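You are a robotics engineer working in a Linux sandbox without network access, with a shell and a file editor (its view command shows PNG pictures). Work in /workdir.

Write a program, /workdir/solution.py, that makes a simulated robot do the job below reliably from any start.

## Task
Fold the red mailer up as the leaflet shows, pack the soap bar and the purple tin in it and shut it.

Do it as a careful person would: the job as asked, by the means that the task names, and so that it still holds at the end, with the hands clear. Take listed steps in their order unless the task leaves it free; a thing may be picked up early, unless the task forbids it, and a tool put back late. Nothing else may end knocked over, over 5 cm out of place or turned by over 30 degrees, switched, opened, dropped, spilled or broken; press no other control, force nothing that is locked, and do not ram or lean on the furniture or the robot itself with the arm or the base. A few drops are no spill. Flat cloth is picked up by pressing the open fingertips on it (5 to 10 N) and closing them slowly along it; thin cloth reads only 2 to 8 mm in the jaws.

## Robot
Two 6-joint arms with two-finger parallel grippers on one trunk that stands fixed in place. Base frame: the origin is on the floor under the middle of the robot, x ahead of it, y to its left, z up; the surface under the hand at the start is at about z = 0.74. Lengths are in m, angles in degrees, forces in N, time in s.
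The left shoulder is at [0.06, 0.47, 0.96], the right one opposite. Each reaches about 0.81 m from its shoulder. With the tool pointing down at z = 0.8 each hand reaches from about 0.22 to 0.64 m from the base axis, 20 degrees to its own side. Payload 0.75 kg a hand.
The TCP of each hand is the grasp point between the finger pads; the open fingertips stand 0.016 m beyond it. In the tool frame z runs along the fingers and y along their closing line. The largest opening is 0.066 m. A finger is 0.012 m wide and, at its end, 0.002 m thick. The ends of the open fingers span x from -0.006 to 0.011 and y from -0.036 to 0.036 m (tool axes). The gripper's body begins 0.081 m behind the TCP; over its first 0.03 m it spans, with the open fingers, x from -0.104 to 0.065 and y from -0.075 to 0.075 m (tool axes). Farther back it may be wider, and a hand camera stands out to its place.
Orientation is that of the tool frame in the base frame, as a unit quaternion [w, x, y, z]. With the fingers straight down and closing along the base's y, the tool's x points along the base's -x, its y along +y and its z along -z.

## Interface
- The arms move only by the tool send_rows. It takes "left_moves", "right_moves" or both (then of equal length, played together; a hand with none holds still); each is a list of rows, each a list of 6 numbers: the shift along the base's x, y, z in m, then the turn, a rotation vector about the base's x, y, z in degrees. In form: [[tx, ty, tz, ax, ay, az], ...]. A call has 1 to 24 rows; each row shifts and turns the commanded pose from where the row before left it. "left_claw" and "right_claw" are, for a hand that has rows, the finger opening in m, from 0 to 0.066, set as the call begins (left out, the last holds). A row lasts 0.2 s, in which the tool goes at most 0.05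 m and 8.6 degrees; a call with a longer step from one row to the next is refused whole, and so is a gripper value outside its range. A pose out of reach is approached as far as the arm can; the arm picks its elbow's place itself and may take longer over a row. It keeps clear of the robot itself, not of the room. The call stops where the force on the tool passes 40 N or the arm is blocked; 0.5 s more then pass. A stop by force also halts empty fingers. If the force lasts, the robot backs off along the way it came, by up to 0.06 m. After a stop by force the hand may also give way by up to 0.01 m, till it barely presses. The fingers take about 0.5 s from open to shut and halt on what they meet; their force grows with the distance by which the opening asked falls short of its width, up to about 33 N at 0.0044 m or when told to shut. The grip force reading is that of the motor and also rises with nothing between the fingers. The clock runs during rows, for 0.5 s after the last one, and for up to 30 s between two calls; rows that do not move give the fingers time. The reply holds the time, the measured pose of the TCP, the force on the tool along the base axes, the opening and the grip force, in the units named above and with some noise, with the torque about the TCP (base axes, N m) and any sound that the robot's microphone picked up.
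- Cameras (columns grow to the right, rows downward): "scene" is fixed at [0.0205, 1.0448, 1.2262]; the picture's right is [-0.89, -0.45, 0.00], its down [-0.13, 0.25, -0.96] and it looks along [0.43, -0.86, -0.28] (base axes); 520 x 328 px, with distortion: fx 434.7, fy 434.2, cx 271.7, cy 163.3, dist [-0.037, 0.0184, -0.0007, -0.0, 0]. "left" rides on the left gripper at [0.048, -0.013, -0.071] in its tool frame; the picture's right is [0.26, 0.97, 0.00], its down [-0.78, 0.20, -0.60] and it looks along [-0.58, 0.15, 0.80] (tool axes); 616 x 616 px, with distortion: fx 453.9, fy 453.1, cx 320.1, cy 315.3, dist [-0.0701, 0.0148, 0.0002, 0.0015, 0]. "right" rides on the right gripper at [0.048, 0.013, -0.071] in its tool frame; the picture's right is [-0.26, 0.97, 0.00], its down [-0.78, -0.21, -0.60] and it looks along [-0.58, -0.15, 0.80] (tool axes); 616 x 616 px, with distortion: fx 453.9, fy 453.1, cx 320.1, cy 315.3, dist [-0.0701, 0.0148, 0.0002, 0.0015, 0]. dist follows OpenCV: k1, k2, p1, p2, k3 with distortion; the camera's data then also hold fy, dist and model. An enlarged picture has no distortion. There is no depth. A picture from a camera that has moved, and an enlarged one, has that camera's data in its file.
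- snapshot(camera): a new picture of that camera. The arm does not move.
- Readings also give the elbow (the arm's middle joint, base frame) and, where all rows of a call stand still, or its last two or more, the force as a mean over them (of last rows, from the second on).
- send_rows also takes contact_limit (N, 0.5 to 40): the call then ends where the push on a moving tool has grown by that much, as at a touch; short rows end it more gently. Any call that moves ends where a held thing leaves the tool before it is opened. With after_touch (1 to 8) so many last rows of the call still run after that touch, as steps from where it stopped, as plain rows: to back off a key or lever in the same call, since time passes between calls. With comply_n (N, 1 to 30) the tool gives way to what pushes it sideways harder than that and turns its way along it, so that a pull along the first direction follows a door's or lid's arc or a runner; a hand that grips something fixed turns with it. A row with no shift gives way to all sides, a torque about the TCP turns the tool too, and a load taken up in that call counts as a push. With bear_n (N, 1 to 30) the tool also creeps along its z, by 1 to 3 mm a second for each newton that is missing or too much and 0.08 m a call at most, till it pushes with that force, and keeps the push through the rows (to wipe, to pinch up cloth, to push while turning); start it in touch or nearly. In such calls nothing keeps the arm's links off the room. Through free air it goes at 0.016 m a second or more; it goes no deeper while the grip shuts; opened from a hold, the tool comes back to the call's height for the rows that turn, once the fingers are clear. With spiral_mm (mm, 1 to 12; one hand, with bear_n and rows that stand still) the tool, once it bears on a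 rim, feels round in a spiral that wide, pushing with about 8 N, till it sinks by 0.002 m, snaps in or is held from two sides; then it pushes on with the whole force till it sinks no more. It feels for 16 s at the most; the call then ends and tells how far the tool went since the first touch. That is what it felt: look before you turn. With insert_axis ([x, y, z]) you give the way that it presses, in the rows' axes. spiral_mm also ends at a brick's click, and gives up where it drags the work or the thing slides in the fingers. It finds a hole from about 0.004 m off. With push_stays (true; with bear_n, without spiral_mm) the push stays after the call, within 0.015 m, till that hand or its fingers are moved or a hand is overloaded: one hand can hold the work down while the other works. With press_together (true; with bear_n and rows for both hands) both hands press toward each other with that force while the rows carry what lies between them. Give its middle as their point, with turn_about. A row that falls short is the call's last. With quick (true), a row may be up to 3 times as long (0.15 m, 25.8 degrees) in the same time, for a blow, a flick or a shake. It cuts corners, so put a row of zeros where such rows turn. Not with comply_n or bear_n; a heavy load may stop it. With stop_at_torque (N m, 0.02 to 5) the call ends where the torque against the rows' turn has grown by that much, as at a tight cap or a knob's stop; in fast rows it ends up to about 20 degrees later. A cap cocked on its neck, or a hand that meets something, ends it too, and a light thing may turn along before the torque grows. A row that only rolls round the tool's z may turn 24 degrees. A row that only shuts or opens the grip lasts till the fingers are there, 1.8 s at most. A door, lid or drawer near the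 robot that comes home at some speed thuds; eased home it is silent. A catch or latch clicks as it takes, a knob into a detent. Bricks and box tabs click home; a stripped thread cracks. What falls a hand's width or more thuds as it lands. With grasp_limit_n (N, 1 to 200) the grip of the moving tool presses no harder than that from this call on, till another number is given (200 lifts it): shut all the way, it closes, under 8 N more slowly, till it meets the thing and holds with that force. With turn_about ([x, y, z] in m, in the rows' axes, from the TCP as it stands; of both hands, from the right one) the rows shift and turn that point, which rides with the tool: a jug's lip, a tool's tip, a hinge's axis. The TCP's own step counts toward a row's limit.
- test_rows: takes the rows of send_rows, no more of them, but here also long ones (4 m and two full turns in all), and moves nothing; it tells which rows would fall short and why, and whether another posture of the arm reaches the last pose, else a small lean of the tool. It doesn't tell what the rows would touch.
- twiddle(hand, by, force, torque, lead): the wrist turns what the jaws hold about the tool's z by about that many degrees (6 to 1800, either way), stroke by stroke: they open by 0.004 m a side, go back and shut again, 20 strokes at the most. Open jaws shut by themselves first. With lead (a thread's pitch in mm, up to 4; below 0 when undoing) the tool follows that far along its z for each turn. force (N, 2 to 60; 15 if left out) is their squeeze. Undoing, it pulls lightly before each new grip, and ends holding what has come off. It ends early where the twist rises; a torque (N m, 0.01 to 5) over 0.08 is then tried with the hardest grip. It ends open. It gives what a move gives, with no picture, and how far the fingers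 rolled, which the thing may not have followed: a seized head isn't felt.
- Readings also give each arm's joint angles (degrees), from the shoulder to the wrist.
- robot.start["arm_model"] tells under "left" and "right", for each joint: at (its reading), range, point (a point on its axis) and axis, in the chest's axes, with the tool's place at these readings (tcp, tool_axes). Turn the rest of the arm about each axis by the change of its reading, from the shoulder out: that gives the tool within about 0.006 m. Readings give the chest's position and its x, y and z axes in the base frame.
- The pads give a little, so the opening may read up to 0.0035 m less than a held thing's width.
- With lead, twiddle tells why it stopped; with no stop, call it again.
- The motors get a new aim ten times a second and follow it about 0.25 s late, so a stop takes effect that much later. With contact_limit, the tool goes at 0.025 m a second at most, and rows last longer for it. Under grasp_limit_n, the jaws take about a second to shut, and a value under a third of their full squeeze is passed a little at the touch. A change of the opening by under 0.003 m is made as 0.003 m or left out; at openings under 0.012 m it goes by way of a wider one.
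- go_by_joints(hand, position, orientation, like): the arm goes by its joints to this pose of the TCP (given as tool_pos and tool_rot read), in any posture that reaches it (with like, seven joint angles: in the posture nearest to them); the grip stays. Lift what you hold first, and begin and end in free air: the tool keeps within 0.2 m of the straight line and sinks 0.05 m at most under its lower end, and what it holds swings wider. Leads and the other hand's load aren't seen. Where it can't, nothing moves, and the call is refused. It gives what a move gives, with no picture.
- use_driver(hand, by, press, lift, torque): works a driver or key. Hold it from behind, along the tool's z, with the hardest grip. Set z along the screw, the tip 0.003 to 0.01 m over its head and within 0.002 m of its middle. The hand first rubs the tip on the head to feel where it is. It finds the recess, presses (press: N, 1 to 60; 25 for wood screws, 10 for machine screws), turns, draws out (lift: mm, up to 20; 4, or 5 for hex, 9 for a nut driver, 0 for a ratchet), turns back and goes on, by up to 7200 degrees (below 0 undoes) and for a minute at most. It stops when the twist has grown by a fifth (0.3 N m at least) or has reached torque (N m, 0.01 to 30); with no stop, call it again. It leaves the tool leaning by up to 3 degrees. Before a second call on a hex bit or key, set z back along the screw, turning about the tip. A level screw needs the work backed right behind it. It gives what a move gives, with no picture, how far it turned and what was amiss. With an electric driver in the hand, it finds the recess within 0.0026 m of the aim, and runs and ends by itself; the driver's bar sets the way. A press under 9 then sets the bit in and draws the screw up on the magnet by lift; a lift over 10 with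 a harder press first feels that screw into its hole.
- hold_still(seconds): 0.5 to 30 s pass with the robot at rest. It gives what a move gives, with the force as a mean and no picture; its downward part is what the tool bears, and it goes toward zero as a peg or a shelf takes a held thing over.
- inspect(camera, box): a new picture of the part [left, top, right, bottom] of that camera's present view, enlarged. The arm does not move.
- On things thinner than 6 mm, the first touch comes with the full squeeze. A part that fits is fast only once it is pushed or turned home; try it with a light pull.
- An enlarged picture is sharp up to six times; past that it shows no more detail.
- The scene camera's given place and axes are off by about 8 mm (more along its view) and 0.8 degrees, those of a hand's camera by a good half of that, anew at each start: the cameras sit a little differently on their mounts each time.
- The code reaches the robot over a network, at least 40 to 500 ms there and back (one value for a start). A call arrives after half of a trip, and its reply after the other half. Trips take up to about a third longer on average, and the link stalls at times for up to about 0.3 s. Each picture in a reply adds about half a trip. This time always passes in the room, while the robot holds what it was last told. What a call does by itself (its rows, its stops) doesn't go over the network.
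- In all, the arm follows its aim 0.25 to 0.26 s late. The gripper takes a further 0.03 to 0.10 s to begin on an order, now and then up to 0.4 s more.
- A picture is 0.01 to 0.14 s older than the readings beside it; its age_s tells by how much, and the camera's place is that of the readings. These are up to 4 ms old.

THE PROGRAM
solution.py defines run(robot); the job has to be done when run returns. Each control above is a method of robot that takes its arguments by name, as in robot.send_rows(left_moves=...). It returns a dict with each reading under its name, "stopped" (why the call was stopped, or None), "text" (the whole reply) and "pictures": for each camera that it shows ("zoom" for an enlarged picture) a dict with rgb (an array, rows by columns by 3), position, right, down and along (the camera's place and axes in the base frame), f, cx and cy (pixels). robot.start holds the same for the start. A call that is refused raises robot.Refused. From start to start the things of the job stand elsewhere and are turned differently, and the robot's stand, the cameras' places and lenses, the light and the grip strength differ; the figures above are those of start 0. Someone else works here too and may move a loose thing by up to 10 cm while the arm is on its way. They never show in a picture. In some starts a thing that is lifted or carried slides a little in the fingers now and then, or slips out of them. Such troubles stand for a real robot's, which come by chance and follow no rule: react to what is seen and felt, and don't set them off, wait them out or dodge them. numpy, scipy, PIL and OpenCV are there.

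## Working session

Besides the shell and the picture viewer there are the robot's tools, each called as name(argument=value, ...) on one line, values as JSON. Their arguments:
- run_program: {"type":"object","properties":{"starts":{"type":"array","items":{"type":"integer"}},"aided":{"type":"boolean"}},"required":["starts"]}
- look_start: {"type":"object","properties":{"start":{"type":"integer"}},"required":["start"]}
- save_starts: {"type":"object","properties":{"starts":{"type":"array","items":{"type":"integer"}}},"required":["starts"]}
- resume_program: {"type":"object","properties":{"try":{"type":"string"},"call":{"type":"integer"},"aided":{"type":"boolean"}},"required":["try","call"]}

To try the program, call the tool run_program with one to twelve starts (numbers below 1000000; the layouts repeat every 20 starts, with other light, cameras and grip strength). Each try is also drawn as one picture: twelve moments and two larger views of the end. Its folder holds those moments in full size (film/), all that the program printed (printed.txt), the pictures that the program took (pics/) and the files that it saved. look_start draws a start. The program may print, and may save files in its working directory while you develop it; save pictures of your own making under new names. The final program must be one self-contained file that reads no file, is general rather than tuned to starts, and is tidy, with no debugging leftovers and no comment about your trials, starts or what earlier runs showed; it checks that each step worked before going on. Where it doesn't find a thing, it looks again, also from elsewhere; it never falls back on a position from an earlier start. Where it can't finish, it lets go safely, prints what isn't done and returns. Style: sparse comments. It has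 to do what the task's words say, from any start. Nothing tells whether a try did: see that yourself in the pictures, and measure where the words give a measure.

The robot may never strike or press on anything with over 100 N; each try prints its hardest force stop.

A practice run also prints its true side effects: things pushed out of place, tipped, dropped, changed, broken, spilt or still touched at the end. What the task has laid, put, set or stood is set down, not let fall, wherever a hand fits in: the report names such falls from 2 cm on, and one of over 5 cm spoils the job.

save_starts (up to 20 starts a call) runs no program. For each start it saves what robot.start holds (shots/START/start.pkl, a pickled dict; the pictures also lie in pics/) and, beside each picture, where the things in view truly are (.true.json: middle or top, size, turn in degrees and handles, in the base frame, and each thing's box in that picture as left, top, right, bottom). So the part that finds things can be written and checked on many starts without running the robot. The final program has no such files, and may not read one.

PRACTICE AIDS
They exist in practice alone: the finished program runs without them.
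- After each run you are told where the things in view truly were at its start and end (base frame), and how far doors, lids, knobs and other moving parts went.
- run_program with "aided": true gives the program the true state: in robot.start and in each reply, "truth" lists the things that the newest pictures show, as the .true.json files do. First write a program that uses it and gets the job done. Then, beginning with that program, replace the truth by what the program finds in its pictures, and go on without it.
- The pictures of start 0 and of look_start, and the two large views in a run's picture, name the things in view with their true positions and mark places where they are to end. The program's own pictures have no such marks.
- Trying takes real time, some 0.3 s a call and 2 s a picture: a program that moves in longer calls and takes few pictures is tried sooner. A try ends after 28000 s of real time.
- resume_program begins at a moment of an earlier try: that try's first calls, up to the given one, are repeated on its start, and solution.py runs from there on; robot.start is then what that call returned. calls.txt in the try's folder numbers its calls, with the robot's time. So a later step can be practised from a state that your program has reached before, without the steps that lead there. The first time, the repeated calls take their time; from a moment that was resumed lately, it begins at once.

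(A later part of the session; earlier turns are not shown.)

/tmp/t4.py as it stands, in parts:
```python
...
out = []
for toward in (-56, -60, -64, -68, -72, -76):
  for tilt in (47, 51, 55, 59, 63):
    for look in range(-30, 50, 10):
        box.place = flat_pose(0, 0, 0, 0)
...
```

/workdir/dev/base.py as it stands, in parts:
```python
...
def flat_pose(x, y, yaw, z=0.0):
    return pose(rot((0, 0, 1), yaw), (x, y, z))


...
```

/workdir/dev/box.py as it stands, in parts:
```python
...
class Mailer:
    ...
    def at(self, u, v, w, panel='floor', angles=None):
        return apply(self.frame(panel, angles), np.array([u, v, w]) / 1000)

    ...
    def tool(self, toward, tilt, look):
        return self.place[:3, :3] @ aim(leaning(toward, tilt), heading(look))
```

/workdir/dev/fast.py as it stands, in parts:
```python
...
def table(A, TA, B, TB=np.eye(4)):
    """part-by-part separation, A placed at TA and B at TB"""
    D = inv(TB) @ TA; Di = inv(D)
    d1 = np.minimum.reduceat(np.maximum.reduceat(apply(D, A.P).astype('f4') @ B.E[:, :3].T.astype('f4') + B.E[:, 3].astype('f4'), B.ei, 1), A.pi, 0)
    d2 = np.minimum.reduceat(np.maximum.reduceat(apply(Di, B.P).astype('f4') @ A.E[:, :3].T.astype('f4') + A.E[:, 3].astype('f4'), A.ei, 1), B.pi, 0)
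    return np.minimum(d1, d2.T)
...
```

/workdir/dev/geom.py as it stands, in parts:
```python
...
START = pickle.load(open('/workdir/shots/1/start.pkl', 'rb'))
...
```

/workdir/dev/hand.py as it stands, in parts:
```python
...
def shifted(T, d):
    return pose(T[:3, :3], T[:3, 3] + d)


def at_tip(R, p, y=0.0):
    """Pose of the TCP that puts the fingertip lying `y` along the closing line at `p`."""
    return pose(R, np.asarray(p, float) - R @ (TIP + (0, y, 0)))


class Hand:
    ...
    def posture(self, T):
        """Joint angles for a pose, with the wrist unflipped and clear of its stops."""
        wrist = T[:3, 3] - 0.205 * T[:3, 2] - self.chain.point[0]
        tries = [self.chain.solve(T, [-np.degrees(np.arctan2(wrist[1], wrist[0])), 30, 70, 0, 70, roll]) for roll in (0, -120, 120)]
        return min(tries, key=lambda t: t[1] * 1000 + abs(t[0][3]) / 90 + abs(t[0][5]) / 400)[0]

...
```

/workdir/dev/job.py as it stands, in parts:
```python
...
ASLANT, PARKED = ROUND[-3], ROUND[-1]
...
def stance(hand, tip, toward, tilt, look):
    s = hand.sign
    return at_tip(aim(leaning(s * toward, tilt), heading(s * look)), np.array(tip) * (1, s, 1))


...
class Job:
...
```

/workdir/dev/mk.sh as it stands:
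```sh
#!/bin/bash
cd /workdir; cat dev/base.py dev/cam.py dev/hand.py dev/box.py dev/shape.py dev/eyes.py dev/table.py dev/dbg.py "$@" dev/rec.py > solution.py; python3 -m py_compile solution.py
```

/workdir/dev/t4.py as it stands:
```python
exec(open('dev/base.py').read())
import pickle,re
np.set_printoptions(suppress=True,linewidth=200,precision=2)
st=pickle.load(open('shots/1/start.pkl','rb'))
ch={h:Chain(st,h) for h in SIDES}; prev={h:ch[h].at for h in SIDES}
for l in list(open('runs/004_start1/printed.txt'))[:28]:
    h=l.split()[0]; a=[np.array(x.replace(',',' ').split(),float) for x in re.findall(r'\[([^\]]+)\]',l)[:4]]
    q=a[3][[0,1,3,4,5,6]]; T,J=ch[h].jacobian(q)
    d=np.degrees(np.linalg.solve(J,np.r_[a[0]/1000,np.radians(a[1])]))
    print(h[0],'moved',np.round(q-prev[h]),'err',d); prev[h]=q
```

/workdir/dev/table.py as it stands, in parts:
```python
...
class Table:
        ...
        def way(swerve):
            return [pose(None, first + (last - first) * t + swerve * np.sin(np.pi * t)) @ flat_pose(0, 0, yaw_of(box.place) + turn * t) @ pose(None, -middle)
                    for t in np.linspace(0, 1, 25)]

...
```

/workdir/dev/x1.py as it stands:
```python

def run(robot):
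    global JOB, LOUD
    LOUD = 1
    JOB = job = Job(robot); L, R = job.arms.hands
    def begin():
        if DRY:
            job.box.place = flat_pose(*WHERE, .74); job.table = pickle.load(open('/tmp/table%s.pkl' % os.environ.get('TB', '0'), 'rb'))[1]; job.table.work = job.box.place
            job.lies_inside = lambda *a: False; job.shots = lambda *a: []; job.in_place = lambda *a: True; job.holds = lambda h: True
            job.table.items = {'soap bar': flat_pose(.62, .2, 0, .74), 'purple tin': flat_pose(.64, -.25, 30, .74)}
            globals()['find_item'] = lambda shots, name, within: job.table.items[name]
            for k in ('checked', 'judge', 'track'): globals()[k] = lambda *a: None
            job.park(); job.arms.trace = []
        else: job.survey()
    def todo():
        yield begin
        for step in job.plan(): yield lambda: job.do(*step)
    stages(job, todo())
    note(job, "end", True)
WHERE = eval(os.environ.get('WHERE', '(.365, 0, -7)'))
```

```bash
cd /workdir; cat > /tmp/t5.py <<'EOF'
import types, pickle
exec(open('/workdir/dev/geom.py').read())
for f in ['dev/box.py', 'dev/shape.py', 'dev/eyes.py', 'dev/table.py', 'dev/job.py']: exec(open('/workdir/' + f).read())
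job = Job(types.SimpleNamespace(start=START)); hand = job.left; box = job.box
print(hand.posture(stance(hand, *PARKED)).round())
for w in [(.362, 0, -8), (.352, -.012, -3), (.372, -.008, -3), (.372, .045, -17)]:
    box.place = flat_pose(*w, .74)
    stop = at_tip(box.tool(-66, 54, 12), box.at(-68, 44, 41))
    print(w, [hand.posture(shifted(stop, box.way(*d))).round() for d in ((-.02, .08, .06), (.0, .06, .06), (-.012, 0, 0), (0, 0, 0))])
EOF
python3 /tmp/t5.py
```

```text
[ 31.  -1. 115.  14.  60. -50.]
(0.362, 0, -8) [array([ 42.,  13., 143., 131.,  35., -74.]), array([ 43.,  15., 137., 129.,  33., -70.]), array([ 53.,  30., 129., 151.,  35., -85.]), array([ 52.,  31., 127., 147.,  35., -83.])]
(0.352, -0.012, -3) [array([ 52.,  12., 144., 152.,  32., -84.]), array([ 51.,  15., 138., 149.,  29., -80.]), array([ 60.,  31., 129., -13., -33.,  89.]), array([ 58.,  31., 127., -16., -33.,  90.])]
(0.372, -0.008, -3) [array([ 47.,  13., 142., 145.,  32., -80.]), array([ 47.,  16., 136., 142.,  29., -76.]), array([ 57.,  31., 127., -19., -33.,  91.]), array([ 55.,  32., 125., -22., -32.,  93.])]
(0.372, 0.045, -17) [array([ 24.,  14., 139.,  98.,  45., -64.]), array([ 27.,  17., 134.,  99.,  43., -61.]), array([ 39.,  29., 132., 123.,  42., -78.]), array([ 38.,  30., 129., 120.,  41., -75.])]
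```

```bash
cd /workdir; sed -i 's/return min(tries, key=lambda t: t\[1\] \* 1000 + abs(t\[0\]\[3\]) \/ 90 + abs(t\[0\]\[5\]) \/ 400)\[0\]/return min(tries, key=lambda t: t[1] * 1000 + 3 * (t[0][4] < 0) + abs(t[0][3]) \/ 90 + abs(t[0][5]) \/ 400)[0]/' dev/hand.py; grep -n "return min(tries" dev/hand.py; python3 /tmp/t5.py; sed -i 's/(-56, -60, -64, -68, -72, -76)/(-64, -68, -72, -76, -80, -84)/; s/range(-30, 50, 10)/range(-30, 60, 15)/' /tmp/t4.py; python3 /tmp/t4.py
```

```text
75:        return min(tries, key=lambda t: t[1] * 1000 + 3 * (t[0][4] < 0) + abs(t[0][3]) / 90 + abs(t[0][5]) / 400)[0]
[ 31.  -1. 115.  14.  60. -50.]
(0.362, 0, -8) [array([ 42.,  13., 143., 131.,  35., -74.]), array([ 43.,  15., 137., 129.,  33., -70.]), array([ 53.,  30., 129., 151.,  35., -85.]), array([ 52.,  31., 127., 147.,  35., -83.])]
(0.352, -0.012, -3) [array([ 52.,  12., 144., 152.,  32., -84.]), array([ 51.,  15., 138., 149.,  29., -80.]), array([ 60.,  31., 129., 167.,  33., -91.]), array([ 58.,  31., 127., 164.,  33., -90.])]
(0.372, -0.008, -3) [array([ 47.,  13., 142., 145.,  32., -80.]), array([ 47.,  16., 136., 142.,  29., -76.]), array([ 57.,  31., 127., 161.,  33., -89.]), array([ 55.,  32., 125., 158.,  32., -87.])]
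(0.372, 0.045, -17) [array([ 24.,  14., 139.,  98.,  45., -64.]), array([ 27.,  17., 134.,  99.,  43., -61.]), array([ 39.,  29., 132., 123.,  42., -78.]), array([ 38.,  30., 129., 120.,  41., -75.])]
(np.float64(0.5023435739006759), -68, 51, -30, 17, 15, 10, 19, 36)
(np.float64(0.48087795715493487), -68, 51, 30, 17, 16, 10, 23, 36)
(np.float64(0.4794893717750454), -68, 59, 30, 13, 14, 10, 36, 20)
(np.float64(0.47502696636645136), -68, 51, 15, 17, 18, 10, 27, 36)
(np.float64(0.4710311818805761), -68, 55, 45, 15, 14, 9, 28, 24)
(np.float64(0.46858348747204553), -68, 55, 15, 15, 17, 9, 32, 28)
(np.float64(0.4538037187781629), -68, 55, 30, 15, 15, 9, 29, 28)
(np.float64(0.4435221925309915), -68, 59, 0, 13, 17, 9, 37, 18)
(np.float64(0.43684004954153977), -72, 51, -30, 18, 20, 9, 23, 35)
(np.float64(0.4362116956443347), -68, 55, 0, 15, 19, 9, 33, 26)
```

```bash
cd /workdir; sed -i 's/box.tool(-66, 54, 12), box.at(-68, 44, 41)/box.tool(-69, 52, 18), box.at(-68, 44, 41)/' dev/job.py; rm -f /tmp/dry_\(*; for w in '(.362,0,-8)' '(.352,-.012,-3)' '(.376,.04,-14)'; do (WHERE=$w TB=0 python3 dev/dry.py dev/job.py dev/x1.py 1 2>&1 | grep -E '^--|MISS|lim|dq -[3-9]|Error|Traceback|TROUBLE|table -|plat -|hands -' | grep -B1 -vE '^--' | grep -v '^--$' | sed -E 's/\| q.*//; s/[lr]\[[^]]*\]//g; s/[lr] (body|table) [0-9]+ [^;]*;?//g; s/hands [0-9]+ [^;]*;?//; s/  +/ /g' | uniq | cut -c1-100 > "/tmp/dry_$w.txt") & done; wait; for f in /tmp/dry_\(*; do echo "== $f"; cat "$f" | tr '\n' '|' | cut -c1-400; echo; done; dev/mk.sh dev/job.py dev/x1.py
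```

```text
== /tmp/dry_(.352,-.012,-3).txt

== /tmp/dry_(.362,0,-8).txt

== /tmp/dry_(.376,.04,-14).txt
-- 4 raise the back wall |at 97 r lim 5 q4-@1.0 |-- 12 raise the left flap |over r lim 5 q6-@0.8 |down r lim 5 q6-@1.0 |in r lim 5 q6-@1.0 |at 7 r lim 5 q6-@1.0 |at 20 r lim 5 q6-@1.0 |at 40 r lim 5 q6-@0.5 |at 62 r lim 5 q6-@0.5 |off r lim 5 q6-@1.0 |-- 13 stand the left wall |beside r lim 5 q6-@0.0 |wedge r lim 5 q6-@0.3 |at 18 r lim 5 q6-@0.5 |at 50 r lim 5 q6-@0.3 |at 80 r lim 5 q6-@0.3 |at 94
```

run_program(starts=[1,5,6,7,10,11,12,13,14,18], aided=true)

```text
start 1: the program ran to its end; ended at 1170 s after 735 calls; force stops 2, the hardest at 40 N; side effects: none; picture: runs/055_start1/film.png
truly, at the start (base frame, m): red mailer middle [0.363, 0.002, 0.741], turned -97.0 degrees; soap bar middle [0.655, 0.265, 0.749], turned -63.0 degrees; red mailer inside top [0.367, 0.001, 0.743], turned -97.0 degrees; purple tin middle [0.62, -0.215, 0.749], turned 115.0 degrees; red mailer right outer wall middle [0.348, -0.113, 0.741], turned to -0.0 degrees (shut 90.0, open 0.0); red mailer right wall top middle [0.345, -0.144, 0.741], turned to 0.0 degrees (shut 90.0, open 0.0); red mailer right front ear middle [0.27, -0.096, 0.741], turned to -0.0 degrees (shut 90.0, open 0.0); red mailer right inner wall middle [0.341, -0.174, 0.741], turned to 0.0 degrees (shut 90.0, open 0.0); red mailer right back ear middle [0.429, -0.116, 0.741], turned to 0.0 degrees (shut 90.0, open 0.0); red mailer front wall middle [0.282, 0.012, 0.741], turned to 0.0 degrees (shut 90.0, open 0.0); red mailer back wall middle [0.444, -0.008, 0.741], turned to -0.0 degrees (shut 90.0, open 0.0); red mailer right lid wing middle [0.512, -0.115, 0.741], turned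 to 0.0 degrees (shut 90.0, open 0.0); red mailer lid middle [0.523, -0.018, 0.741], turned to -0.0 degrees (shut 90.0, open 0.0); red mailer left outer wall middle [0.378, 0.117, 0.741], turned to -0.0 degrees (shut 90.0, open 0.0); red mailer left front ear middle [0.297, 0.12, 0.741], turned to -0.0 degrees (shut 90.0, open 0.0); red mailer left back ear middle [0.456, 0.1, 0.741], turned to 0.0 degrees (shut 90.0, open 0.0)
truly, at the end (base frame, m): red mailer middle [0.342, 0.001, 0.741], turned -97.0 degrees; soap bar middle [0.655, 0.265, 0.749], turned -63.0 degrees; red mailer inside top [0.346, 0.0, 0.743], turned -97.0 degrees; purple tin middle [0.62, -0.215, 0.749], turned 115.0 degrees; red mailer right lid wing middle [0.384, -0.102, 0.85], turned to -0.2 degrees (shut 90.0, open 0.0); red mailer left lid wing middle [0.406, 0.091, 0.85], turned to 0.1 degrees (shut 90.0, open 0.0); red mailer right wall top middle [0.328, -0.12, 0.788], turned to 42.0 degrees (shut 90.0, open 0.0); red mailer right inner wall middle [0.331, -0.094, 0.799], turned to 69.2 degrees (shut 90.0, open 0.0); red mailer left wall top middle [0.352, 0.086, 0.797], turned to 81.6 degrees (shut 90.0, open 0.0); orange salt slab middle [0.33, -0.384, 0.753], turned -94.0 degrees; red mailer right outer wall middle [0.33, -0.104, 0.763], turned to 52.0 degrees (shut 90.0, open 0.0); red mailer left outer wall middle [0.352, 0.089, 0.769], turned to 89.5 degrees (shut 90.0, open 0.0); red mailer left front ear middle [0.321, 0.089, 0.768], turned to 89.5 degrees (shut 90.0, open 0.0); red mailer right back ear middle [0.362, -0.087, 0.768], turned to 89.2 degrees (shut 90.0, open 0.0); red mailer left inner wall middle [0.351, 0.082, 0.77], turned to 97.6 degrees (shut 90.0, open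 0.0); red mailer right front ear middle [0.301, -0.08, 0.768], turned to 89.2 degrees (shut 90.0, open 0.0)
truly, parts that move: red mailer right outer wall turns from 90 (shut) to 0 (open) degrees: -0 at the start, -0.1 to 90.6 on the way, 52 at the end; red mailer right wall top turns from 90 (shut) to 0 (open) degrees: 0 at the start, 0 to 74.1 on the way, 42 at the end; red mailer right front ear turns from 90 (shut) to 0 (open) degrees: -0 at the start, -22 to 159 on the way, 89.2 at the end; red mailer right inner wall turns from 90 (shut) to 0 (open) degrees: 0 at the start, -0.1 to 116.7 on the way, 69.2 at the end; red mailer right back ear turns from 90 (shut) to 0 (open) degrees: 0 at the start, -38.6 to 153.7 on the way, 89.2 at the end; red mailer front wall turns from 90 (shut) to 0 (open) degrees: 0 at the start, 0 to 144.1 on the way, 88.6 at the end; red mailer back wall turns from 90 (shut) to 0 (open) degrees: -0 at the start, -0 to 150.7 on the way, 89.9 at the end; red mailer right lid wing turns from 90 (shut) to 0 (open) degrees: 0 at the start, -23.6 to 59.2 on the way, -0.2 at the end

start 5: the program ran to its end; ended at 1401 s after 774 calls; force stops 0; side effects: gift box left side is still touched; gift box left inner is still touched; picture: runs/055_start5/film.png
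truly, at the start (base frame, m): red mailer middle [0.374, -0.059, 0.741], turned -104.0 degrees; soap bar middle [0.533, 0.21, 0.749], turned 63.0 degrees; red mailer inside top [0.378, -0.06, 0.743], turned -104.0 degrees; purple tin middle [0.541, -0.295, 0.749], turned -152.0 degrees; red mailer left front ear middle [0.322, 0.065, 0.741], turned to -0.0 degrees (shut 90.0, open 0.0); red mailer left inner wall middle [0.416, 0.113, 0.741], turned to 0.0 degrees (shut 90.0, open 0.0); red mailer left wall top middle [0.409, 0.083, 0.741], turned to 0.0 degrees (shut 90.0, open 0.0); red mailer left outer wall middle [0.402, 0.053, 0.741], turned to -0.0 degrees (shut 90.0, open 0.0); red mailer right inner wall middle [0.331, -0.231, 0.741], turned to 0.0 degrees (shut 90.0, open 0.0); red mailer right wall top middle [0.339, -0.202, 0.741], turned to 0.0 degrees (shut 90.0, open 0.0); red mailer right outer wall middle [0.346, -0.172, 0.741], turned to -0.0 degrees (shut 90.0, open 0.0); red mailer front wall middle [0.295, -0.04, 0.741], turned to 0.0 degrees (shut 90.0, open 0.0); red mailer left back ear middle [0.478, 0.027, 0.741], turned to 0.0 degrees (shut 90.0, open 0.0); red mailer right back ear middle [0.426, -0.184, 0.741], turned to 0.0 degrees (shut 90.0, open 0.0); red mailer right front ear middle [0.27, -0.146, 0.741], turned to -0.0 degrees (shut 90.0, open 0.0); orange salt slab middle [0.33, -0.434, 0.753], turned -94.0 degrees
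truly, at the end (base frame, m): red mailer middle [0.37, -0.004, 0.741], turned -98.0 degrees; soap bar middle [0.382, 0.023, 0.752], turned -9.0 degrees; red mailer inside top [0.374, -0.004, 0.743], turned -98.0 degrees; purple tin middle [0.374, -0.033, 0.752], turned -7.0 degrees; red mailer left front ear middle [0.351, 0.084, 0.768], turned to 90.0 degrees (shut 90.0, open 0.0); red mailer left wall top middle [0.381, 0.08, 0.797], turned to 80.1 degrees (shut 90.0, open 0.0); red mailer left inner wall middle [0.381, 0.077, 0.771], turned to 100.3 degrees (shut 90.0, open 0.0); red mailer left outer wall middle [0.382, 0.084, 0.769], turned to 90.4 degrees (shut 90.0, open 0.0); red mailer front wall middle [0.317, 0.003, 0.769], turned to 89.6 degrees (shut 90.0, open 0.0); red mailer left lid wing middle [0.439, 0.085, 0.85], turned to 0.1 degrees (shut 90.0, open 0.0); red mailer back wall middle [0.424, -0.011, 0.769], turned to 89.4 degrees (shut 90.0, open 0.0); red mailer lid middle [0.426, -0.011, 0.849], turned to -1.4 degrees (shut 90.0, open 0.0); red mailer tuck flap middle [0.409, -0.009, 0.916], turned to 54.6 degrees (shut 90.0, open 0.0); red mailer right inner wall middle [0.359, -0.084, 0.771], turned to 97.8 degrees (shut 90.0, open 0.0); red mailer right wall top middle [0.359, -0.088, 0.797], turned to 81.4 degrees (shut 90.0, open 0.0); red mailer right outer wall middle [0.359, -0.091, 0.769], turned to 89.5 degrees (shut 90.0, open 0.0)
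truly, parts that move: red mailer left front ear turns from 90 (shut) to 0 (open) degrees: -0 at the start, -22.1 to 165.8 on the way, 90 at the end; red mailer left inner wall turns from 90 (shut) to 0 (open) degrees: 0 at the start, 0 to 110.8 on the way, 100.3 at the end; red mailer left wall top turns from 90 (shut) to 0 (open) degrees: 0 at the start, 0 to 97.7 on the way, 80.1 at the end; red mailer left outer wall turns from 90 (shut) to 0 (open) degrees: -0 at the start, -0.1 to 90.8 on the way, 90.4 at the end; red mailer right inner wall turns from 90 (shut) to 0 (open) degrees: 0 at the start, 0 to 99.8 on the way, 97.8 at the end; red mailer right wall top turns from 90 (shut) to 0 (open) degrees: 0 at the start, -0.1 to 98.1 on the way, 81.4 at the end; red mailer right outer wall turns from 90 (shut) to 0 (open) degrees: -0 at the start, -0 to 90.6 on the way, 89.5 at the end; red mailer front wall turns from 90 (shut) to 0 (open) degrees: 0 at the start, 0 to 144.2 on the way, 89.6 at the end

start 6: the program ran to its end; ended at 1436 s after 848 calls; force stops 3, the hardest at 42 N; side effects: none; picture: runs/055_start6/film.png
truly, at the start (base frame, m): red mailer middle [0.398, 0.102, 0.741], turned -117.0 degrees; soap bar middle [0.57, 0.239, 0.749], turned 109.0 degrees; red mailer inside top [0.402, 0.1, 0.743], turned -117.0 degrees; purple tin middle [0.5, -0.25, 0.749], turned -28.0 degrees; red mailer left front ear middle [0.376, 0.235, 0.741], turned to -0.0 degrees (shut 90.0, open 0.0); red mailer right inner wall middle [0.318, -0.056, 0.741], turned to 0.0 degrees (shut 90.0, open 0.0); red mailer right wall top middle [0.332, -0.029, 0.741], turned to 0.0 degrees (shut 90.0, open 0.0); red mailer left wall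 top middle [0.465, 0.233, 0.741], turned to 0.0 degrees (shut 90.0, open 0.0); red mailer left inner wall middle [0.479, 0.26, 0.741], turned to 0.0 degrees (shut 90.0, open 0.0); red mailer right outer wall middle [0.346, -0.001, 0.741], turned to -0.0 degrees (shut 90.0, open 0.0); red mailer left outer wall middle [0.451, 0.205, 0.741], turned to -0.0 degrees (shut 90.0, open 0.0); red mailer right back ear middle [0.42, -0.031, 0.741], turned to 0.0 degrees (shut 90.0, open 0.0); red mailer right front ear middle [0.278, 0.042, 0.741], turned to -0.0 degrees (shut 90.0, open 0.0); red mailer front wall middle [0.326, 0.139, 0.741], turned to 0.0 degrees (shut 90.0, open 0.0); red mailer right lid wing middle [0.499, -0.058, 0.741], turned to 0.0 degrees (shut 90.0, open 0.0); red mailer left back ear middle [0.519, 0.162, 0.741], turned to 0.0 degrees (shut 90.0, open 0.0)
truly, at the end (base frame, m): red mailer middle [0.352, -0.007, 0.741], turned -97.0 degrees; soap bar middle [0.581, 0.242, 0.749], turned 89.0 degrees; red mailer inside top [0.356, -0.007, 0.743], turned -97.0 degrees; purple tin middle [0.593, -0.306, 0.749], turned 30.0 degrees; red mailer right lid wing middle [0.393, -0.109, 0.85], turned to 0.2 degrees (shut 90.0, open 0.0); red mailer right wall top middle [0.338, -0.128, 0.788], turned to 33.7 degrees (shut 90.0, open 0.0); red mailer left lid wing middle [0.415, 0.084, 0.85], turned to 0.1 degrees (shut 90.0, open 0.0); red mailer right inner wall middle [0.341, -0.103, 0.801], turned to 73.0 degrees (shut 90.0, open 0.0); red mailer left wall top middle [0.361, 0.078, 0.797], turned to 80.5 degrees (shut 90.0, open 0.0); red mailer right outer wall middle [0.34, -0.111, 0.763], turned to 52.1 degrees (shut 90.0, open 0.0); red mailer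 left outer wall middle [0.362, 0.081, 0.769], turned to 89.6 degrees (shut 90.0, open 0.0); red mailer left front ear middle [0.331, 0.081, 0.768], turned to 89.5 degrees (shut 90.0, open 0.0); red mailer right back ear middle [0.372, -0.095, 0.767], turned to 89.2 degrees (shut 90.0, open 0.0); red mailer right front ear middle [0.312, -0.088, 0.768], turned to 89.4 degrees (shut 90.0, open 0.0); red mailer left inner wall middle [0.361, 0.074, 0.771], turned to 98.6 degrees (shut 90.0, open 0.0); red mailer left back ear middle [0.391, 0.075, 0.767], turned to 89.5 degrees (shut 90.0, open 0.0)
truly, parts that move: red mailer left front ear turns from 90 (shut) to 0 (open) degrees: -0 at the start, -18.7 to 160.7 on the way, 89.5 at the end; red mailer right inner wall turns from 90 (shut) to 0 (open) degrees: 0 at the start, 0 to 125.9 on the way, 73 at the end; red mailer right wall top turns from 90 (shut) to 0 (open) degrees: 0 at the start, -0.1 to 60.5 on the way, 33.7 at the end; red mailer left wall top turns from 90 (shut) to 0 (open) degrees: 0 at the start, -0.1 to 96.3 on the way, 80.5 at the end; red mailer left inner wall turns from 90 (shut) to 0 (open) degrees: 0 at the start, 0 to 102.5 on the way, 98.6 at the end; red mailer right outer wall turns from 90 (shut) to 0 (open) degrees: -0 at the start, -0.1 to 90.6 on the way, 52.1 at the end; red mailer left outer wall turns from 90 (shut) to 0 (open) degrees: -0 at the start, -0.1 to 91.3 on the way, 89.6 at the end; red mailer right back ear turns from 90 (shut) to 0 (open) degrees: 0 at the start, -25.5 to 154.7 on the way, 89.2 at the end

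start 7: the program ran to its end; ended at 1187 s after 723 calls; force stops 0; side effects: none; picture: runs/055_start7/film.png
truly, at the start (base frame, m): red mailer middle [0.359, 0.054, 0.741], turned -85.0 degrees; soap bar middle [0.621, 0.291, 0.749], turned -164.0 degrees; red mailer inside top [0.363, 0.055, 0.743], turned -85.0 degrees; purple tin middle [0.501, -0.124, 0.749], turned -51.0 degrees; red mailer right wall top middle [0.371, -0.092, 0.741], turned to 0.0 degrees (shut 90.0, open 0.0); red mailer right inner wall middle [0.374, -0.122, 0.741], turned to 0.0 degrees (shut 90.0, open 0.0); red mailer right outer wall middle [0.369, -0.061, 0.741], turned to -0.0 degrees (shut 90.0, open 0.0); red mailer right front ear middle [0.288, -0.061, 0.741], turned to -0.0 degrees (shut 90.0, open 0.0); red mailer right back ear middle [0.448, -0.047, 0.741], turned to 0.0 degrees (shut 90.0, open 0.0); red mailer front wall middle [0.278, 0.047, 0.741], turned to 0.0 degrees (shut 90.0, open 0.0); red mailer back wall middle [0.44, 0.061, 0.741], turned to -0.0 degrees (shut 90.0, open 0.0); red mailer right lid wing middle [0.529, -0.029, 0.741], turned to 0.0 degrees (shut 90.0, open 0.0); orange salt slab middle [0.33, -0.334, 0.753], turned -94.0 degrees; pink salt slab middle [0.42, -0.336, 0.753], turned -94.0 degrees; red mailer lid middle [0.52, 0.068, 0.741], turned to -0.0 degrees (shut 90.0, open 0.0); red mailer left front ear middle [0.27, 0.156, 0.741], turned to -0.0 degrees (shut 90.0, open 0.0)
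truly, at the end (base frame, m): red mailer middle [0.382, 0.029, 0.741], turned -105.0 degrees; orange salt slab middle [0.33, -0.334, 0.753], turned -94.0 degrees; red mailer left wall top middle [0.404, 0.111, 0.797], turned to 80.7 degrees (shut 90.0, open 0.0); pink salt slab middle [0.42, -0.336, 0.753], turned -94.0 degrees; red mailer left outer wall middle [0.405, 0.114, 0.769], turned to 89.6 degrees (shut 90.0, open 0.0); red mailer left inner wall middle [0.403, 0.107, 0.771], turned to 98.4 degrees (shut 90.0, open 0.0); red mailer left lid wing middle [0.402, 0.102, 0.775], turned to 92.6 degrees (shut 90.0, open 0.0); red mailer right wall top middle [0.359, -0.053, 0.797], turned to 81.3 degrees (shut 90.0, open 0.0); red mailer right outer wall middle [0.358, -0.057, 0.769], turned to 89.6 degrees (shut 90.0, open 0.0); red mailer right inner wall middle [0.36, -0.05, 0.771], turned to 97.8 degrees (shut 90.0, open 0.0); red mailer right lid wing middle [0.362, -0.044, 0.775], turned to 94.9 degrees (shut 90.0, open 0.0); salt peak middle [0.32, -0.454, 0.768], turned -90.0 degrees; red mailer lid middle [0.382, 0.029, 0.795], turned to 91.1 degrees (shut 90.0, open 0.0); red salt slab middle [0.515, -0.336, 0.753], turned -86.0 degrees; red mailer front wall middle [0.329, 0.043, 0.769], turned to 89.4 degrees (shut 90.0, open 0.0); red mailer tuck flap middle [0.332, 0.042, 0.769], turned to 88.4 degrees (shut 90.0, open 0.0)
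truly, parts that move: red mailer right wall top turns from 90 (shut) to 0 (open) degrees: 0 at the start, -0.1 to 98.2 on the way, 81.3 at the end; red mailer right inner wall turns from 90 (shut) to 0 (open) degrees: 0 at the start, 0 to 105.5 on the way, 97.8 at the end; red mailer right outer wall turns from 90 (shut) to 0 (open) degrees: -0 at the start, -1.9 to 90.6 on the way, 89.6 at the end; red mailer right front ear turns from 90 (shut) to 0 (open) degrees: -0 at the start, -27.9 to 158.5 on the way, 89.5 at the end; red mailer right back ear turns from 90 (shut) to 0 (open) degrees: 0 at the start, -27.6 to 154.7 on the way, 89.5 at the end; red mailer front wall turns from 90 (shut) to 0 (open) degrees: 0 at the start, 0 to 146.8 on the way, 89.4 at the end; red mailer back wall turns from 90 (shut) to 0 (open) degrees: -0 at the start, -0 to 147.6 on the way, 91.1 at the end; red mailer right lid wing turns from 90 (shut) to 0 (open) degrees: 0 at the start, -23.3 to 159.2 on the way, 94.9 at the end

start 10: the program ran to its end; ended at 1356 s after 783 calls; force stops 0; side effects: none; picture: runs/055_start10/film.png
truly, at the start (base frame, m): red mailer middle [0.355, -0.071, 0.741], turned -75.0 degrees; soap bar middle [0.55, 0.148, 0.749], turned -8.0 degrees; red mailer inside top [0.359, -0.07, 0.743], turned -75.0 degrees; purple tin middle [0.472, -0.377, 0.749], turned -165.0 degrees; red mailer right inner wall middle [0.402, -0.242, 0.741], turned to 0.0 degrees (shut 90.0, open 0.0); red mailer right wall top middle [0.394, -0.212, 0.741], turned to 0.0 degrees (shut 90.0, open 0.0); red mailer right outer wall middle [0.386, -0.183, 0.741], turned to -0.0 degrees (shut 90.0, open 0.0); red mailer left wall top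 middle [0.317, 0.071, 0.741], turned to 0.0 degrees (shut 90.0, open 0.0); red mailer right front ear middle [0.306, -0.196, 0.741], turned to -0.0 degrees (shut 90.0, open 0.0); red mailer left outer wall middle [0.325, 0.041, 0.741], turned to -0.0 degrees (shut 90.0, open 0.0); red mailer left inner wall middle [0.309, 0.1, 0.741], turned to 0.0 degrees (shut 90.0, open 0.0); red mailer right back ear middle [0.461, -0.155, 0.741], turned to 0.0 degrees (shut 90.0, open 0.0); red mailer left back ear middle [0.404, 0.055, 0.741], turned to 0.0 degrees (shut 90.0, open 0.0); red mailer left front ear middle [0.25, 0.013, 0.741], turned to -0.0 degrees (shut 90.0, open 0.0); red mailer left lid wing middle [0.487, 0.065, 0.741], turned to 0.0 degrees (shut 90.0, open 0.0); red mailer back wall middle [0.434, -0.049, 0.741], turned to -0.0 degrees (shut 90.0, open 0.0)
truly, at the end (base frame, m): red mailer middle [0.342, -0.002, 0.741], turned -95.0 degrees; soap bar middle [0.594, 0.151, 0.749], turned -60.0 degrees; red mailer inside top [0.346, -0.002, 0.743], turned -95.0 degrees; purple tin middle [0.472, -0.377, 0.749], turned -165.0 degrees; red mailer right lid wing middle [0.386, -0.103, 0.85], turned to -0.4 degrees (shut 90.0, open 0.0); red mailer right wall top middle [0.332, -0.124, 0.788], turned to 33.1 degrees (shut 90.0, open 0.0); red mailer left lid wing middle [0.402, 0.09, 0.85], turned to 0.1 degrees (shut 90.0, open 0.0); red mailer right inner wall middle [0.334, -0.099, 0.801], turned to 73.6 degrees (shut 90.0, open 0.0); red mailer left wall top middle [0.349, 0.083, 0.797], turned to 79.7 degrees (shut 90.0, open 0.0); red mailer right outer wall middle [0.333, -0.107, 0.763], turned to 52.1 degrees (shut 90.0, open 0.0); red mailer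 right back ear middle [0.365, -0.089, 0.768], turned to 89.4 degrees (shut 90.0, open 0.0); red mailer right front ear middle [0.305, -0.084, 0.767], turned to 89.3 degrees (shut 90.0, open 0.0); red mailer left outer wall middle [0.349, 0.086, 0.769], turned to 89.6 degrees (shut 90.0, open 0.0); red mailer left front ear middle [0.319, 0.085, 0.767], turned to 89.5 degrees (shut 90.0, open 0.0); red mailer tuck flap middle [0.393, -0.006, 0.925], turned to 0.0 degrees (shut 90.0, open 0.0); red mailer left inner wall middle [0.348, 0.079, 0.771], turned to 99.4 degrees (shut 90.0, open 0.0)
truly, parts that move: red mailer right inner wall turns from 90 (shut) to 0 (open) degrees: 0 at the start, 0 to 128.6 on the way, 73.6 at the end; red mailer right wall top turns from 90 (shut) to 0 (open) degrees: 0 at the start, 0 to 60.7 on the way, 33.1 at the end; red mailer right outer wall turns from 90 (shut) to 0 (open) degrees: -0 at the start, -0.1 to 90.6 on the way, 52.1 at the end; red mailer left wall top turns from 90 (shut) to 0 (open) degrees: 0 at the start, -0.1 to 97.1 on the way, 79.7 at the end; red mailer right front ear turns from 90 (shut) to 0 (open) degrees: -0 at the start, -21.3 to 158.3 on the way, 89.3 at the end; red mailer left outer wall turns from 90 (shut) to 0 (open) degrees: -0 at the start, -0.1 to 91.7 on the way, 89.6 at the end; red mailer left inner wall turns from 90 (shut) to 0 (open) degrees: 0 at the start, 0 to 110.3 on the way, 99.4 at the end; red mailer right back ear turns from 90 (shut) to 0 (open) degrees: 0 at the start, -29.9 to 154.5 on the way, 89.4 at the end

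start 11: the program ran to its end; ended at 1137 s after 703 calls; force stops 0; side effects: gift box left side is still touched; gift box left inner is still touched; picture: runs/055_start11/film.png
truly, at the start (base frame, m): red mailer middle [0.355, 0.114, 0.741], turned -90.0 degrees; soap bar middle [0.622, 0.231, 0.749], turned -159.0 degrees; red mailer inside top [0.359, 0.114, 0.743], turned -90.0 degrees; purple tin middle [0.519, -0.192, 0.749], turned -75.0 degrees; red mailer right inner wall middle [0.356, -0.063, 0.741], turned to 0.0 degrees (shut 90.0, open 0.0); red mailer right wall top middle [0.356, -0.033, 0.741], turned to 0.0 degrees (shut 90.0, open 0.0); red mailer right outer wall middle [0.356, -0.002, 0.741], turned to -0.0 degrees (shut 90.0, open 0.0); red mailer right front ear middle [0.275, 0.006, 0.741], turned to -0.0 degrees (shut 90.0, open 0.0); red mailer left outer wall middle [0.355, 0.23, 0.741], turned to -0.0 degrees (shut 90.0, open 0.0); red mailer left wall top middle [0.355, 0.261, 0.741], turned to 0.0 degrees (shut 90.0, open 0.0); red mailer right back ear middle [0.436, 0.006, 0.741], turned to 0.0 degrees (shut 90.0, open 0.0); red mailer left inner wall middle [0.355, 0.291, 0.741], turned to 0.0 degrees (shut 90.0, open 0.0); red mailer left back ear middle [0.435, 0.223, 0.741], turned to 0.0 degrees (shut 90.0, open 0.0); red mailer left front ear middle [0.275, 0.223, 0.741], turned to -0.0 degrees (shut 90.0, open 0.0); red mailer back wall middle [0.437, 0.114, 0.741], turned to -0.0 degrees (shut 90.0, open 0.0); red mailer front wall middle [0.274, 0.114, 0.741], turned to 0.0 degrees (shut 90.0, open 0.0)
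truly, at the end (base frame, m): red mailer middle [0.367, 0.0, 0.741], turned -99.0 degrees; soap bar middle [0.362, 0.013, 0.752], turned 177.0 degrees; red mailer inside top [0.371, -0.001, 0.743], turned -99.0 degrees; purple tin middle [0.372, -0.03, 0.76], turned 177.0 degrees; red mailer left front ear middle [0.35, 0.089, 0.768], turned to 89.5 degrees (shut 90.0, open 0.0); red mailer left wall top middle [0.38, 0.084, 0.797], turned to 79.7 degrees (shut 90.0, open 0.0); red mailer left inner wall middle [0.379, 0.081, 0.771], turned to 100.7 degrees (shut 90.0, open 0.0); red mailer left outer wall middle [0.38, 0.087, 0.769], turned to 89.8 degrees (shut 90.0, open 0.0); red mailer front wall middle [0.314, 0.008, 0.769], turned to 89.6 degrees (shut 90.0, open 0.0); red mailer left lid wing middle [0.438, 0.087, 0.85], turned to -1.1 degrees (shut 90.0, open 0.0); red mailer back wall middle [0.421, -0.008, 0.769], turned to 89.3 degrees (shut 90.0, open 0.0); red mailer lid middle [0.423, -0.009, 0.849], turned to -1.4 degrees (shut 90.0, open 0.0); red mailer tuck flap middle [0.405, -0.006, 0.915], turned to 57.1 degrees (shut 90.0, open 0.0); red mailer right inner wall middle [0.355, -0.081, 0.771], turned to 98.3 degrees (shut 90.0, open 0.0); red mailer right wall top middle [0.354, -0.084, 0.797], turned to 80.8 degrees (shut 90.0, open 0.0); red mailer right outer wall middle [0.354, -0.088, 0.769], turned to 89.6 degrees (shut 90.0, open 0.0)
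truly, parts that move: red mailer right inner wall turns from 90 (shut) to 0 (open) degrees: 0 at the start, 0 to 108.6 on the way, 98.3 at the end; red mailer right wall top turns from 90 (shut) to 0 (open) degrees: 0 at the start, 0 to 98.2 on the way, 80.8 at the end; red mailer right outer wall turns from 90 (shut) to 0 (open) degrees: -0 at the start, -0.4 to 90.6 on the way, 89.6 at the end; red mailer right front ear turns from 90 (shut) to 0 (open) degrees: -0 at the start, -22 to 157.2 on the way, 89.5 at the end; red mailer left outer wall turns from 90 (shut) to 0 (open) degrees: -0 at the start, -0.1 to 91.6 on the way, 89.8 at the end; red mailer left wall top turns from 90 (shut) to 0 (open) degrees: 0 at the start, -0.2 to 96 on the way, 79.7 at the end; red mailer right back ear turns from 90 (shut) to 0 (open) degrees: 0 at the start, -24.2 to 153.4 on the way, 89.5 at the end; red mailer left inner wall turns from 90 (shut) to 0 (open) degrees: 0 at the start, 0 to 109.9 on the way, 100.7 at the end

start 12: the program ran to its end; ended at 1450 s after 875 calls; force stops 2, the hardest at 49 N; side effects: none; picture: runs/055_start12/film.png
truly, at the start (base frame, m): red mailer middle [0.383, -0.085, 0.741], turned -114.0 degrees; soap bar middle [0.57, 0.171, 0.749], turned -177.0 degrees; red mailer inside top [0.387, -0.087, 0.743], turned -114.0 degrees; purple tin middle [0.563, -0.296, 0.749], turned -103.0 degrees; red mailer right wall top middle [0.323, -0.219, 0.741], turned to 0.0 degrees (shut 90.0, open 0.0); red mailer right outer wall middle [0.336, -0.191, 0.741], turned to -0.0 degrees (shut 90.0, open 0.0); red mailer right inner wall middle [0.311, -0.247, 0.741], turned to 0.0 degrees (shut 90.0, open 0.0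); red mailer right back ear middle [0.412, -0.217, 0.741], turned to 0.0 degrees (shut 90.0, open 0.0); red mailer right front ear middle [0.266, -0.151, 0.741], turned to -0.0 degrees (shut 90.0, open 0.0); red mailer right lid wing middle [0.492, -0.24, 0.741], turned to 0.0 degrees (shut 90.0, open 0.0); red mailer back wall middle [0.458, -0.118, 0.741], turned to -0.0 degrees (shut 90.0, open 0.0); red mailer front wall middle [0.309, -0.052, 0.741], turned to 0.0 degrees (shut 90.0, open 0.0); red mailer lid middle [0.531, -0.151, 0.741], turned to -0.0 degrees (shut 90.0, open 0.0); orange salt slab middle [0.33, -0.484, 0.753], turned -94.0 degrees; red mailer left back ear middle [0.5, -0.018, 0.741], turned to 0.0 degrees (shut 90.0, open 0.0); red mailer tuck flap middle [0.6, -0.182, 0.741], turned to -0.0 degrees (shut 90.0, open 0.0)
truly, at the end (base frame, m): red mailer middle [0.358, -0.012, 0.741], turned -106.0 degrees; red mailer right wall top middle [0.335, -0.094, 0.797], turned to 82.7 degrees (shut 90.0, open 0.0); red mailer left wall top middle [0.382, 0.07, 0.797], turned to 81.2 degrees (shut 90.0, open 0.0); red mailer right outer wall middle [0.334, -0.097, 0.769], turned to 89.5 degrees (shut 90.0, open 0.0); red mailer right inner wall middle [0.336, -0.09, 0.77], turned to 96.5 degrees (shut 90.0, open 0.0); red mailer right lid wing middle [0.338, -0.085, 0.774], turned to 93.8 degrees (shut 90.0, open 0.0); red mailer left outer wall middle [0.382, 0.073, 0.769], turned to 89.6 degrees (shut 90.0, open 0.0); red mailer left inner wall middle [0.38, 0.066, 0.771], turned to 98.0 degrees (shut 90.0, open 0.0); red mailer left lid wing middle [0.38, 0.061, 0.774], turned to 92.7 degrees (shut 90.0, open 0.0); red mailer lid middle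 [0.359, -0.012, 0.794], turned to 91.4 degrees (shut 90.0, open 0.0); orange salt slab middle [0.33, -0.484, 0.753], turned -94.0 degrees; red mailer back wall middle [0.41, -0.027, 0.769], turned to 91.1 degrees (shut 90.0, open 0.0); red mailer front wall middle [0.306, 0.003, 0.769], turned to 89.3 degrees (shut 90.0, open 0.0); red mailer tuck flap middle [0.309, 0.002, 0.768], turned to 88.1 degrees (shut 90.0, open 0.0); pink salt slab middle [0.42, -0.486, 0.753], turned -94.0 degrees; red salt slab middle [0.515, -0.486, 0.753], turned -86.0 degrees
truly, parts that move: red mailer right wall top turns from 90 (shut) to 0 (open) degrees: 0 at the start, -0.1 to 99.3 on the way, 82.7 at the end; red mailer right outer wall turns from 90 (shut) to 0 (open) degrees: -0 at the start, -0.7 to 90.7 on the way, 89.5 at the end; red mailer right inner wall turns from 90 (shut) to 0 (open) degrees: 0 at the start, 0 to 99.2 on the way, 96.5 at the end; red mailer right back ear turns from 90 (shut) to 0 (open) degrees: 0 at the start, -47 to 155.9 on the way, 89.5 at the end; red mailer right front ear turns from 90 (shut) to 0 (open) degrees: -0 at the start, -17 to 163.7 on the way, 89.5 at the end; red mailer right lid wing turns from 90 (shut) to 0 (open) degrees: 0 at the start, -23.5 to 157.1 on the way, 93.8 at the end; red mailer back wall turns from 90 (shut) to 0 (open) degrees: -0 at the start, -0 to 152.9 on the way, 91.1 at the end; red mailer front wall turns from 90 (shut) to 0 (open) degrees: 0 at the start, 0 to 142.4 on the way, 89.3 at the end

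start 13: the program ran to its end; ended at 1272 s after 761 calls; force stops 0; side effects: none; picture: runs/055_start13/film.png
truly, at the start (base frame, m): red mailer middle [0.388, 0.049, 0.741], turned -101.0 degrees; soap bar middle [0.596, 0.199, 0.749], turned -73.0 degrees; red mailer inside top [0.392, 0.048, 0.743], turned -101.0 degrees; purple tin middle [0.463, -0.298, 0.749], turned 17.0 degrees; red mailer left front ear middle [0.33, 0.171, 0.741], turned to -0.0 degrees (shut 90.0, open 0.0); red mailer left wall top middle [0.416, 0.193, 0.741], turned to 0.0 degrees (shut 90.0, open 0.0); red mailer left inner wall middle [0.422, 0.222, 0.741], turned to 0.0 degrees (shut 90.0, open 0.0); red mailer left outer wall middle [0.411, 0.162, 0.741], turned to -0.0 degrees (shut 90.0, open 0.0); red mailer left back ear middle [0.488, 0.14, 0.741], turned to 0.0 degrees (shut 90.0, open 0.0); red mailer right front ear middle [0.289, -0.042, 0.741], turned to -0.0 degrees (shut 90.0, open 0.0); red mailer front wall middle [0.308, 0.064, 0.741], turned to 0.0 degrees (shut 90.0, open 0.0); red mailer right wall top middle [0.36, -0.096, 0.741], turned to 0.0 degrees (shut 90.0, open 0.0); red mailer right outer wall middle [0.366, -0.065, 0.741], turned to -0.0 degrees (shut 90.0, open 0.0); red mailer right inner wall middle [0.354, -0.125, 0.741], turned to 0.0 degrees (shut 90.0, open 0.0); red mailer back wall middle [0.468, 0.033, 0.741], turned to -0.0 degrees (shut 90.0, open 0.0); red mailer right back ear middle [0.446, -0.073, 0.741], turned to 0.0 degrees (shut 90.0, open 0.0)
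truly, at the end (base frame, m): red mailer middle [0.36, -0.012, 0.741], turned -102.0 degrees; red mailer right wall top middle [0.343, -0.095, 0.797], turned to 81.1 degrees (shut 90.0, open 0.0); red mailer left wall top middle [0.378, 0.072, 0.797], turned to 81.5 degrees (shut 90.0, open 0.0); red mailer right outer wall middle [0.342, -0.098, 0.769], turned to 89.6 degrees (shut 90.0, open 0.0); red mailer right inner wall middle [0.344, -0.091, 0.771], turned to 98.1 degrees (shut 90.0, open 0.0); red mailer right lid wing middle [0.345, -0.085, 0.774], turned to 95.2 degrees (shut 90.0, open 0.0); red mailer left outer wall middle [0.378, 0.075, 0.769], turned to 89.5 degrees (shut 90.0, open 0.0); red mailer left inner wall middle [0.377, 0.068, 0.771], turned to 97.6 degrees (shut 90.0, open 0.0); red mailer left lid wing middle [0.376, 0.063, 0.774], turned to 92.8 degrees (shut 90.0, open 0.0); orange salt slab middle [0.33, -0.434, 0.753], turned -94.0 degrees; pink salt slab middle [0.42, -0.436, 0.753], turned -94.0 degrees; red mailer lid middle [0.361, -0.012, 0.794], turned to 91.3 degrees (shut 90.0, open 0.0); red mailer back wall middle [0.413, -0.023, 0.769], turned to 91.2 degrees (shut 90.0, open 0.0); red mailer front wall middle [0.307, -0.001, 0.769], turned to 89.3 degrees (shut 90.0, open 0.0); red mailer tuck flap middle [0.31, -0.001, 0.768], turned to 88.2 degrees (shut 90.0, open 0.0); red salt slab middle [0.515, -0.436, 0.753], turned -86.0 degrees
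truly, parts that move: red mailer left front ear turns from 90 (shut) to 0 (open) degrees: -0 at the start, -29.2 to 165.3 on the way, 89.5 at the end; red mailer left wall top turns from 90 (shut) to 0 (open) degrees: 0 at the start, -0.1 to 98.1 on the way, 81.5 at the end; red mailer left inner wall turns from 90 (shut) to 0 (open) degrees: 0 at the start, 0 to 101.5 on the way, 97.6 at the end; red mailer left outer wall turns from 90 (shut) to 0 (open) degrees: -0 at the start, -0.1 to 91.1 on the way, 89.5 at the end; red mailer left back ear turns from 90 (shut) to 0 (open) degrees: 0 at the start, -27.8 to 157.7 on the way, 89.5 at the end; red mailer right front ear turns from 90 (shut) to 0 (open) degrees: -0 at the start, -29.2 to 157.1 on the way, 89.5 at the end; red mailer front wall turns from 90 (shut) to 0 (open) degrees: 0 at the start, 0 to 147.2 on the way, 89.3 at the end; red mailer right wall top turns from 90 (shut) to 0 (open) degrees: 0 at the start, 0 to 98.2 on the way, 81.1 at the end

start 14: the program ran to its end; ended at 1299 s after 819 calls; force stops 1, the hardest at 43 N; side effects: none; picture: runs/055_start14/film.png
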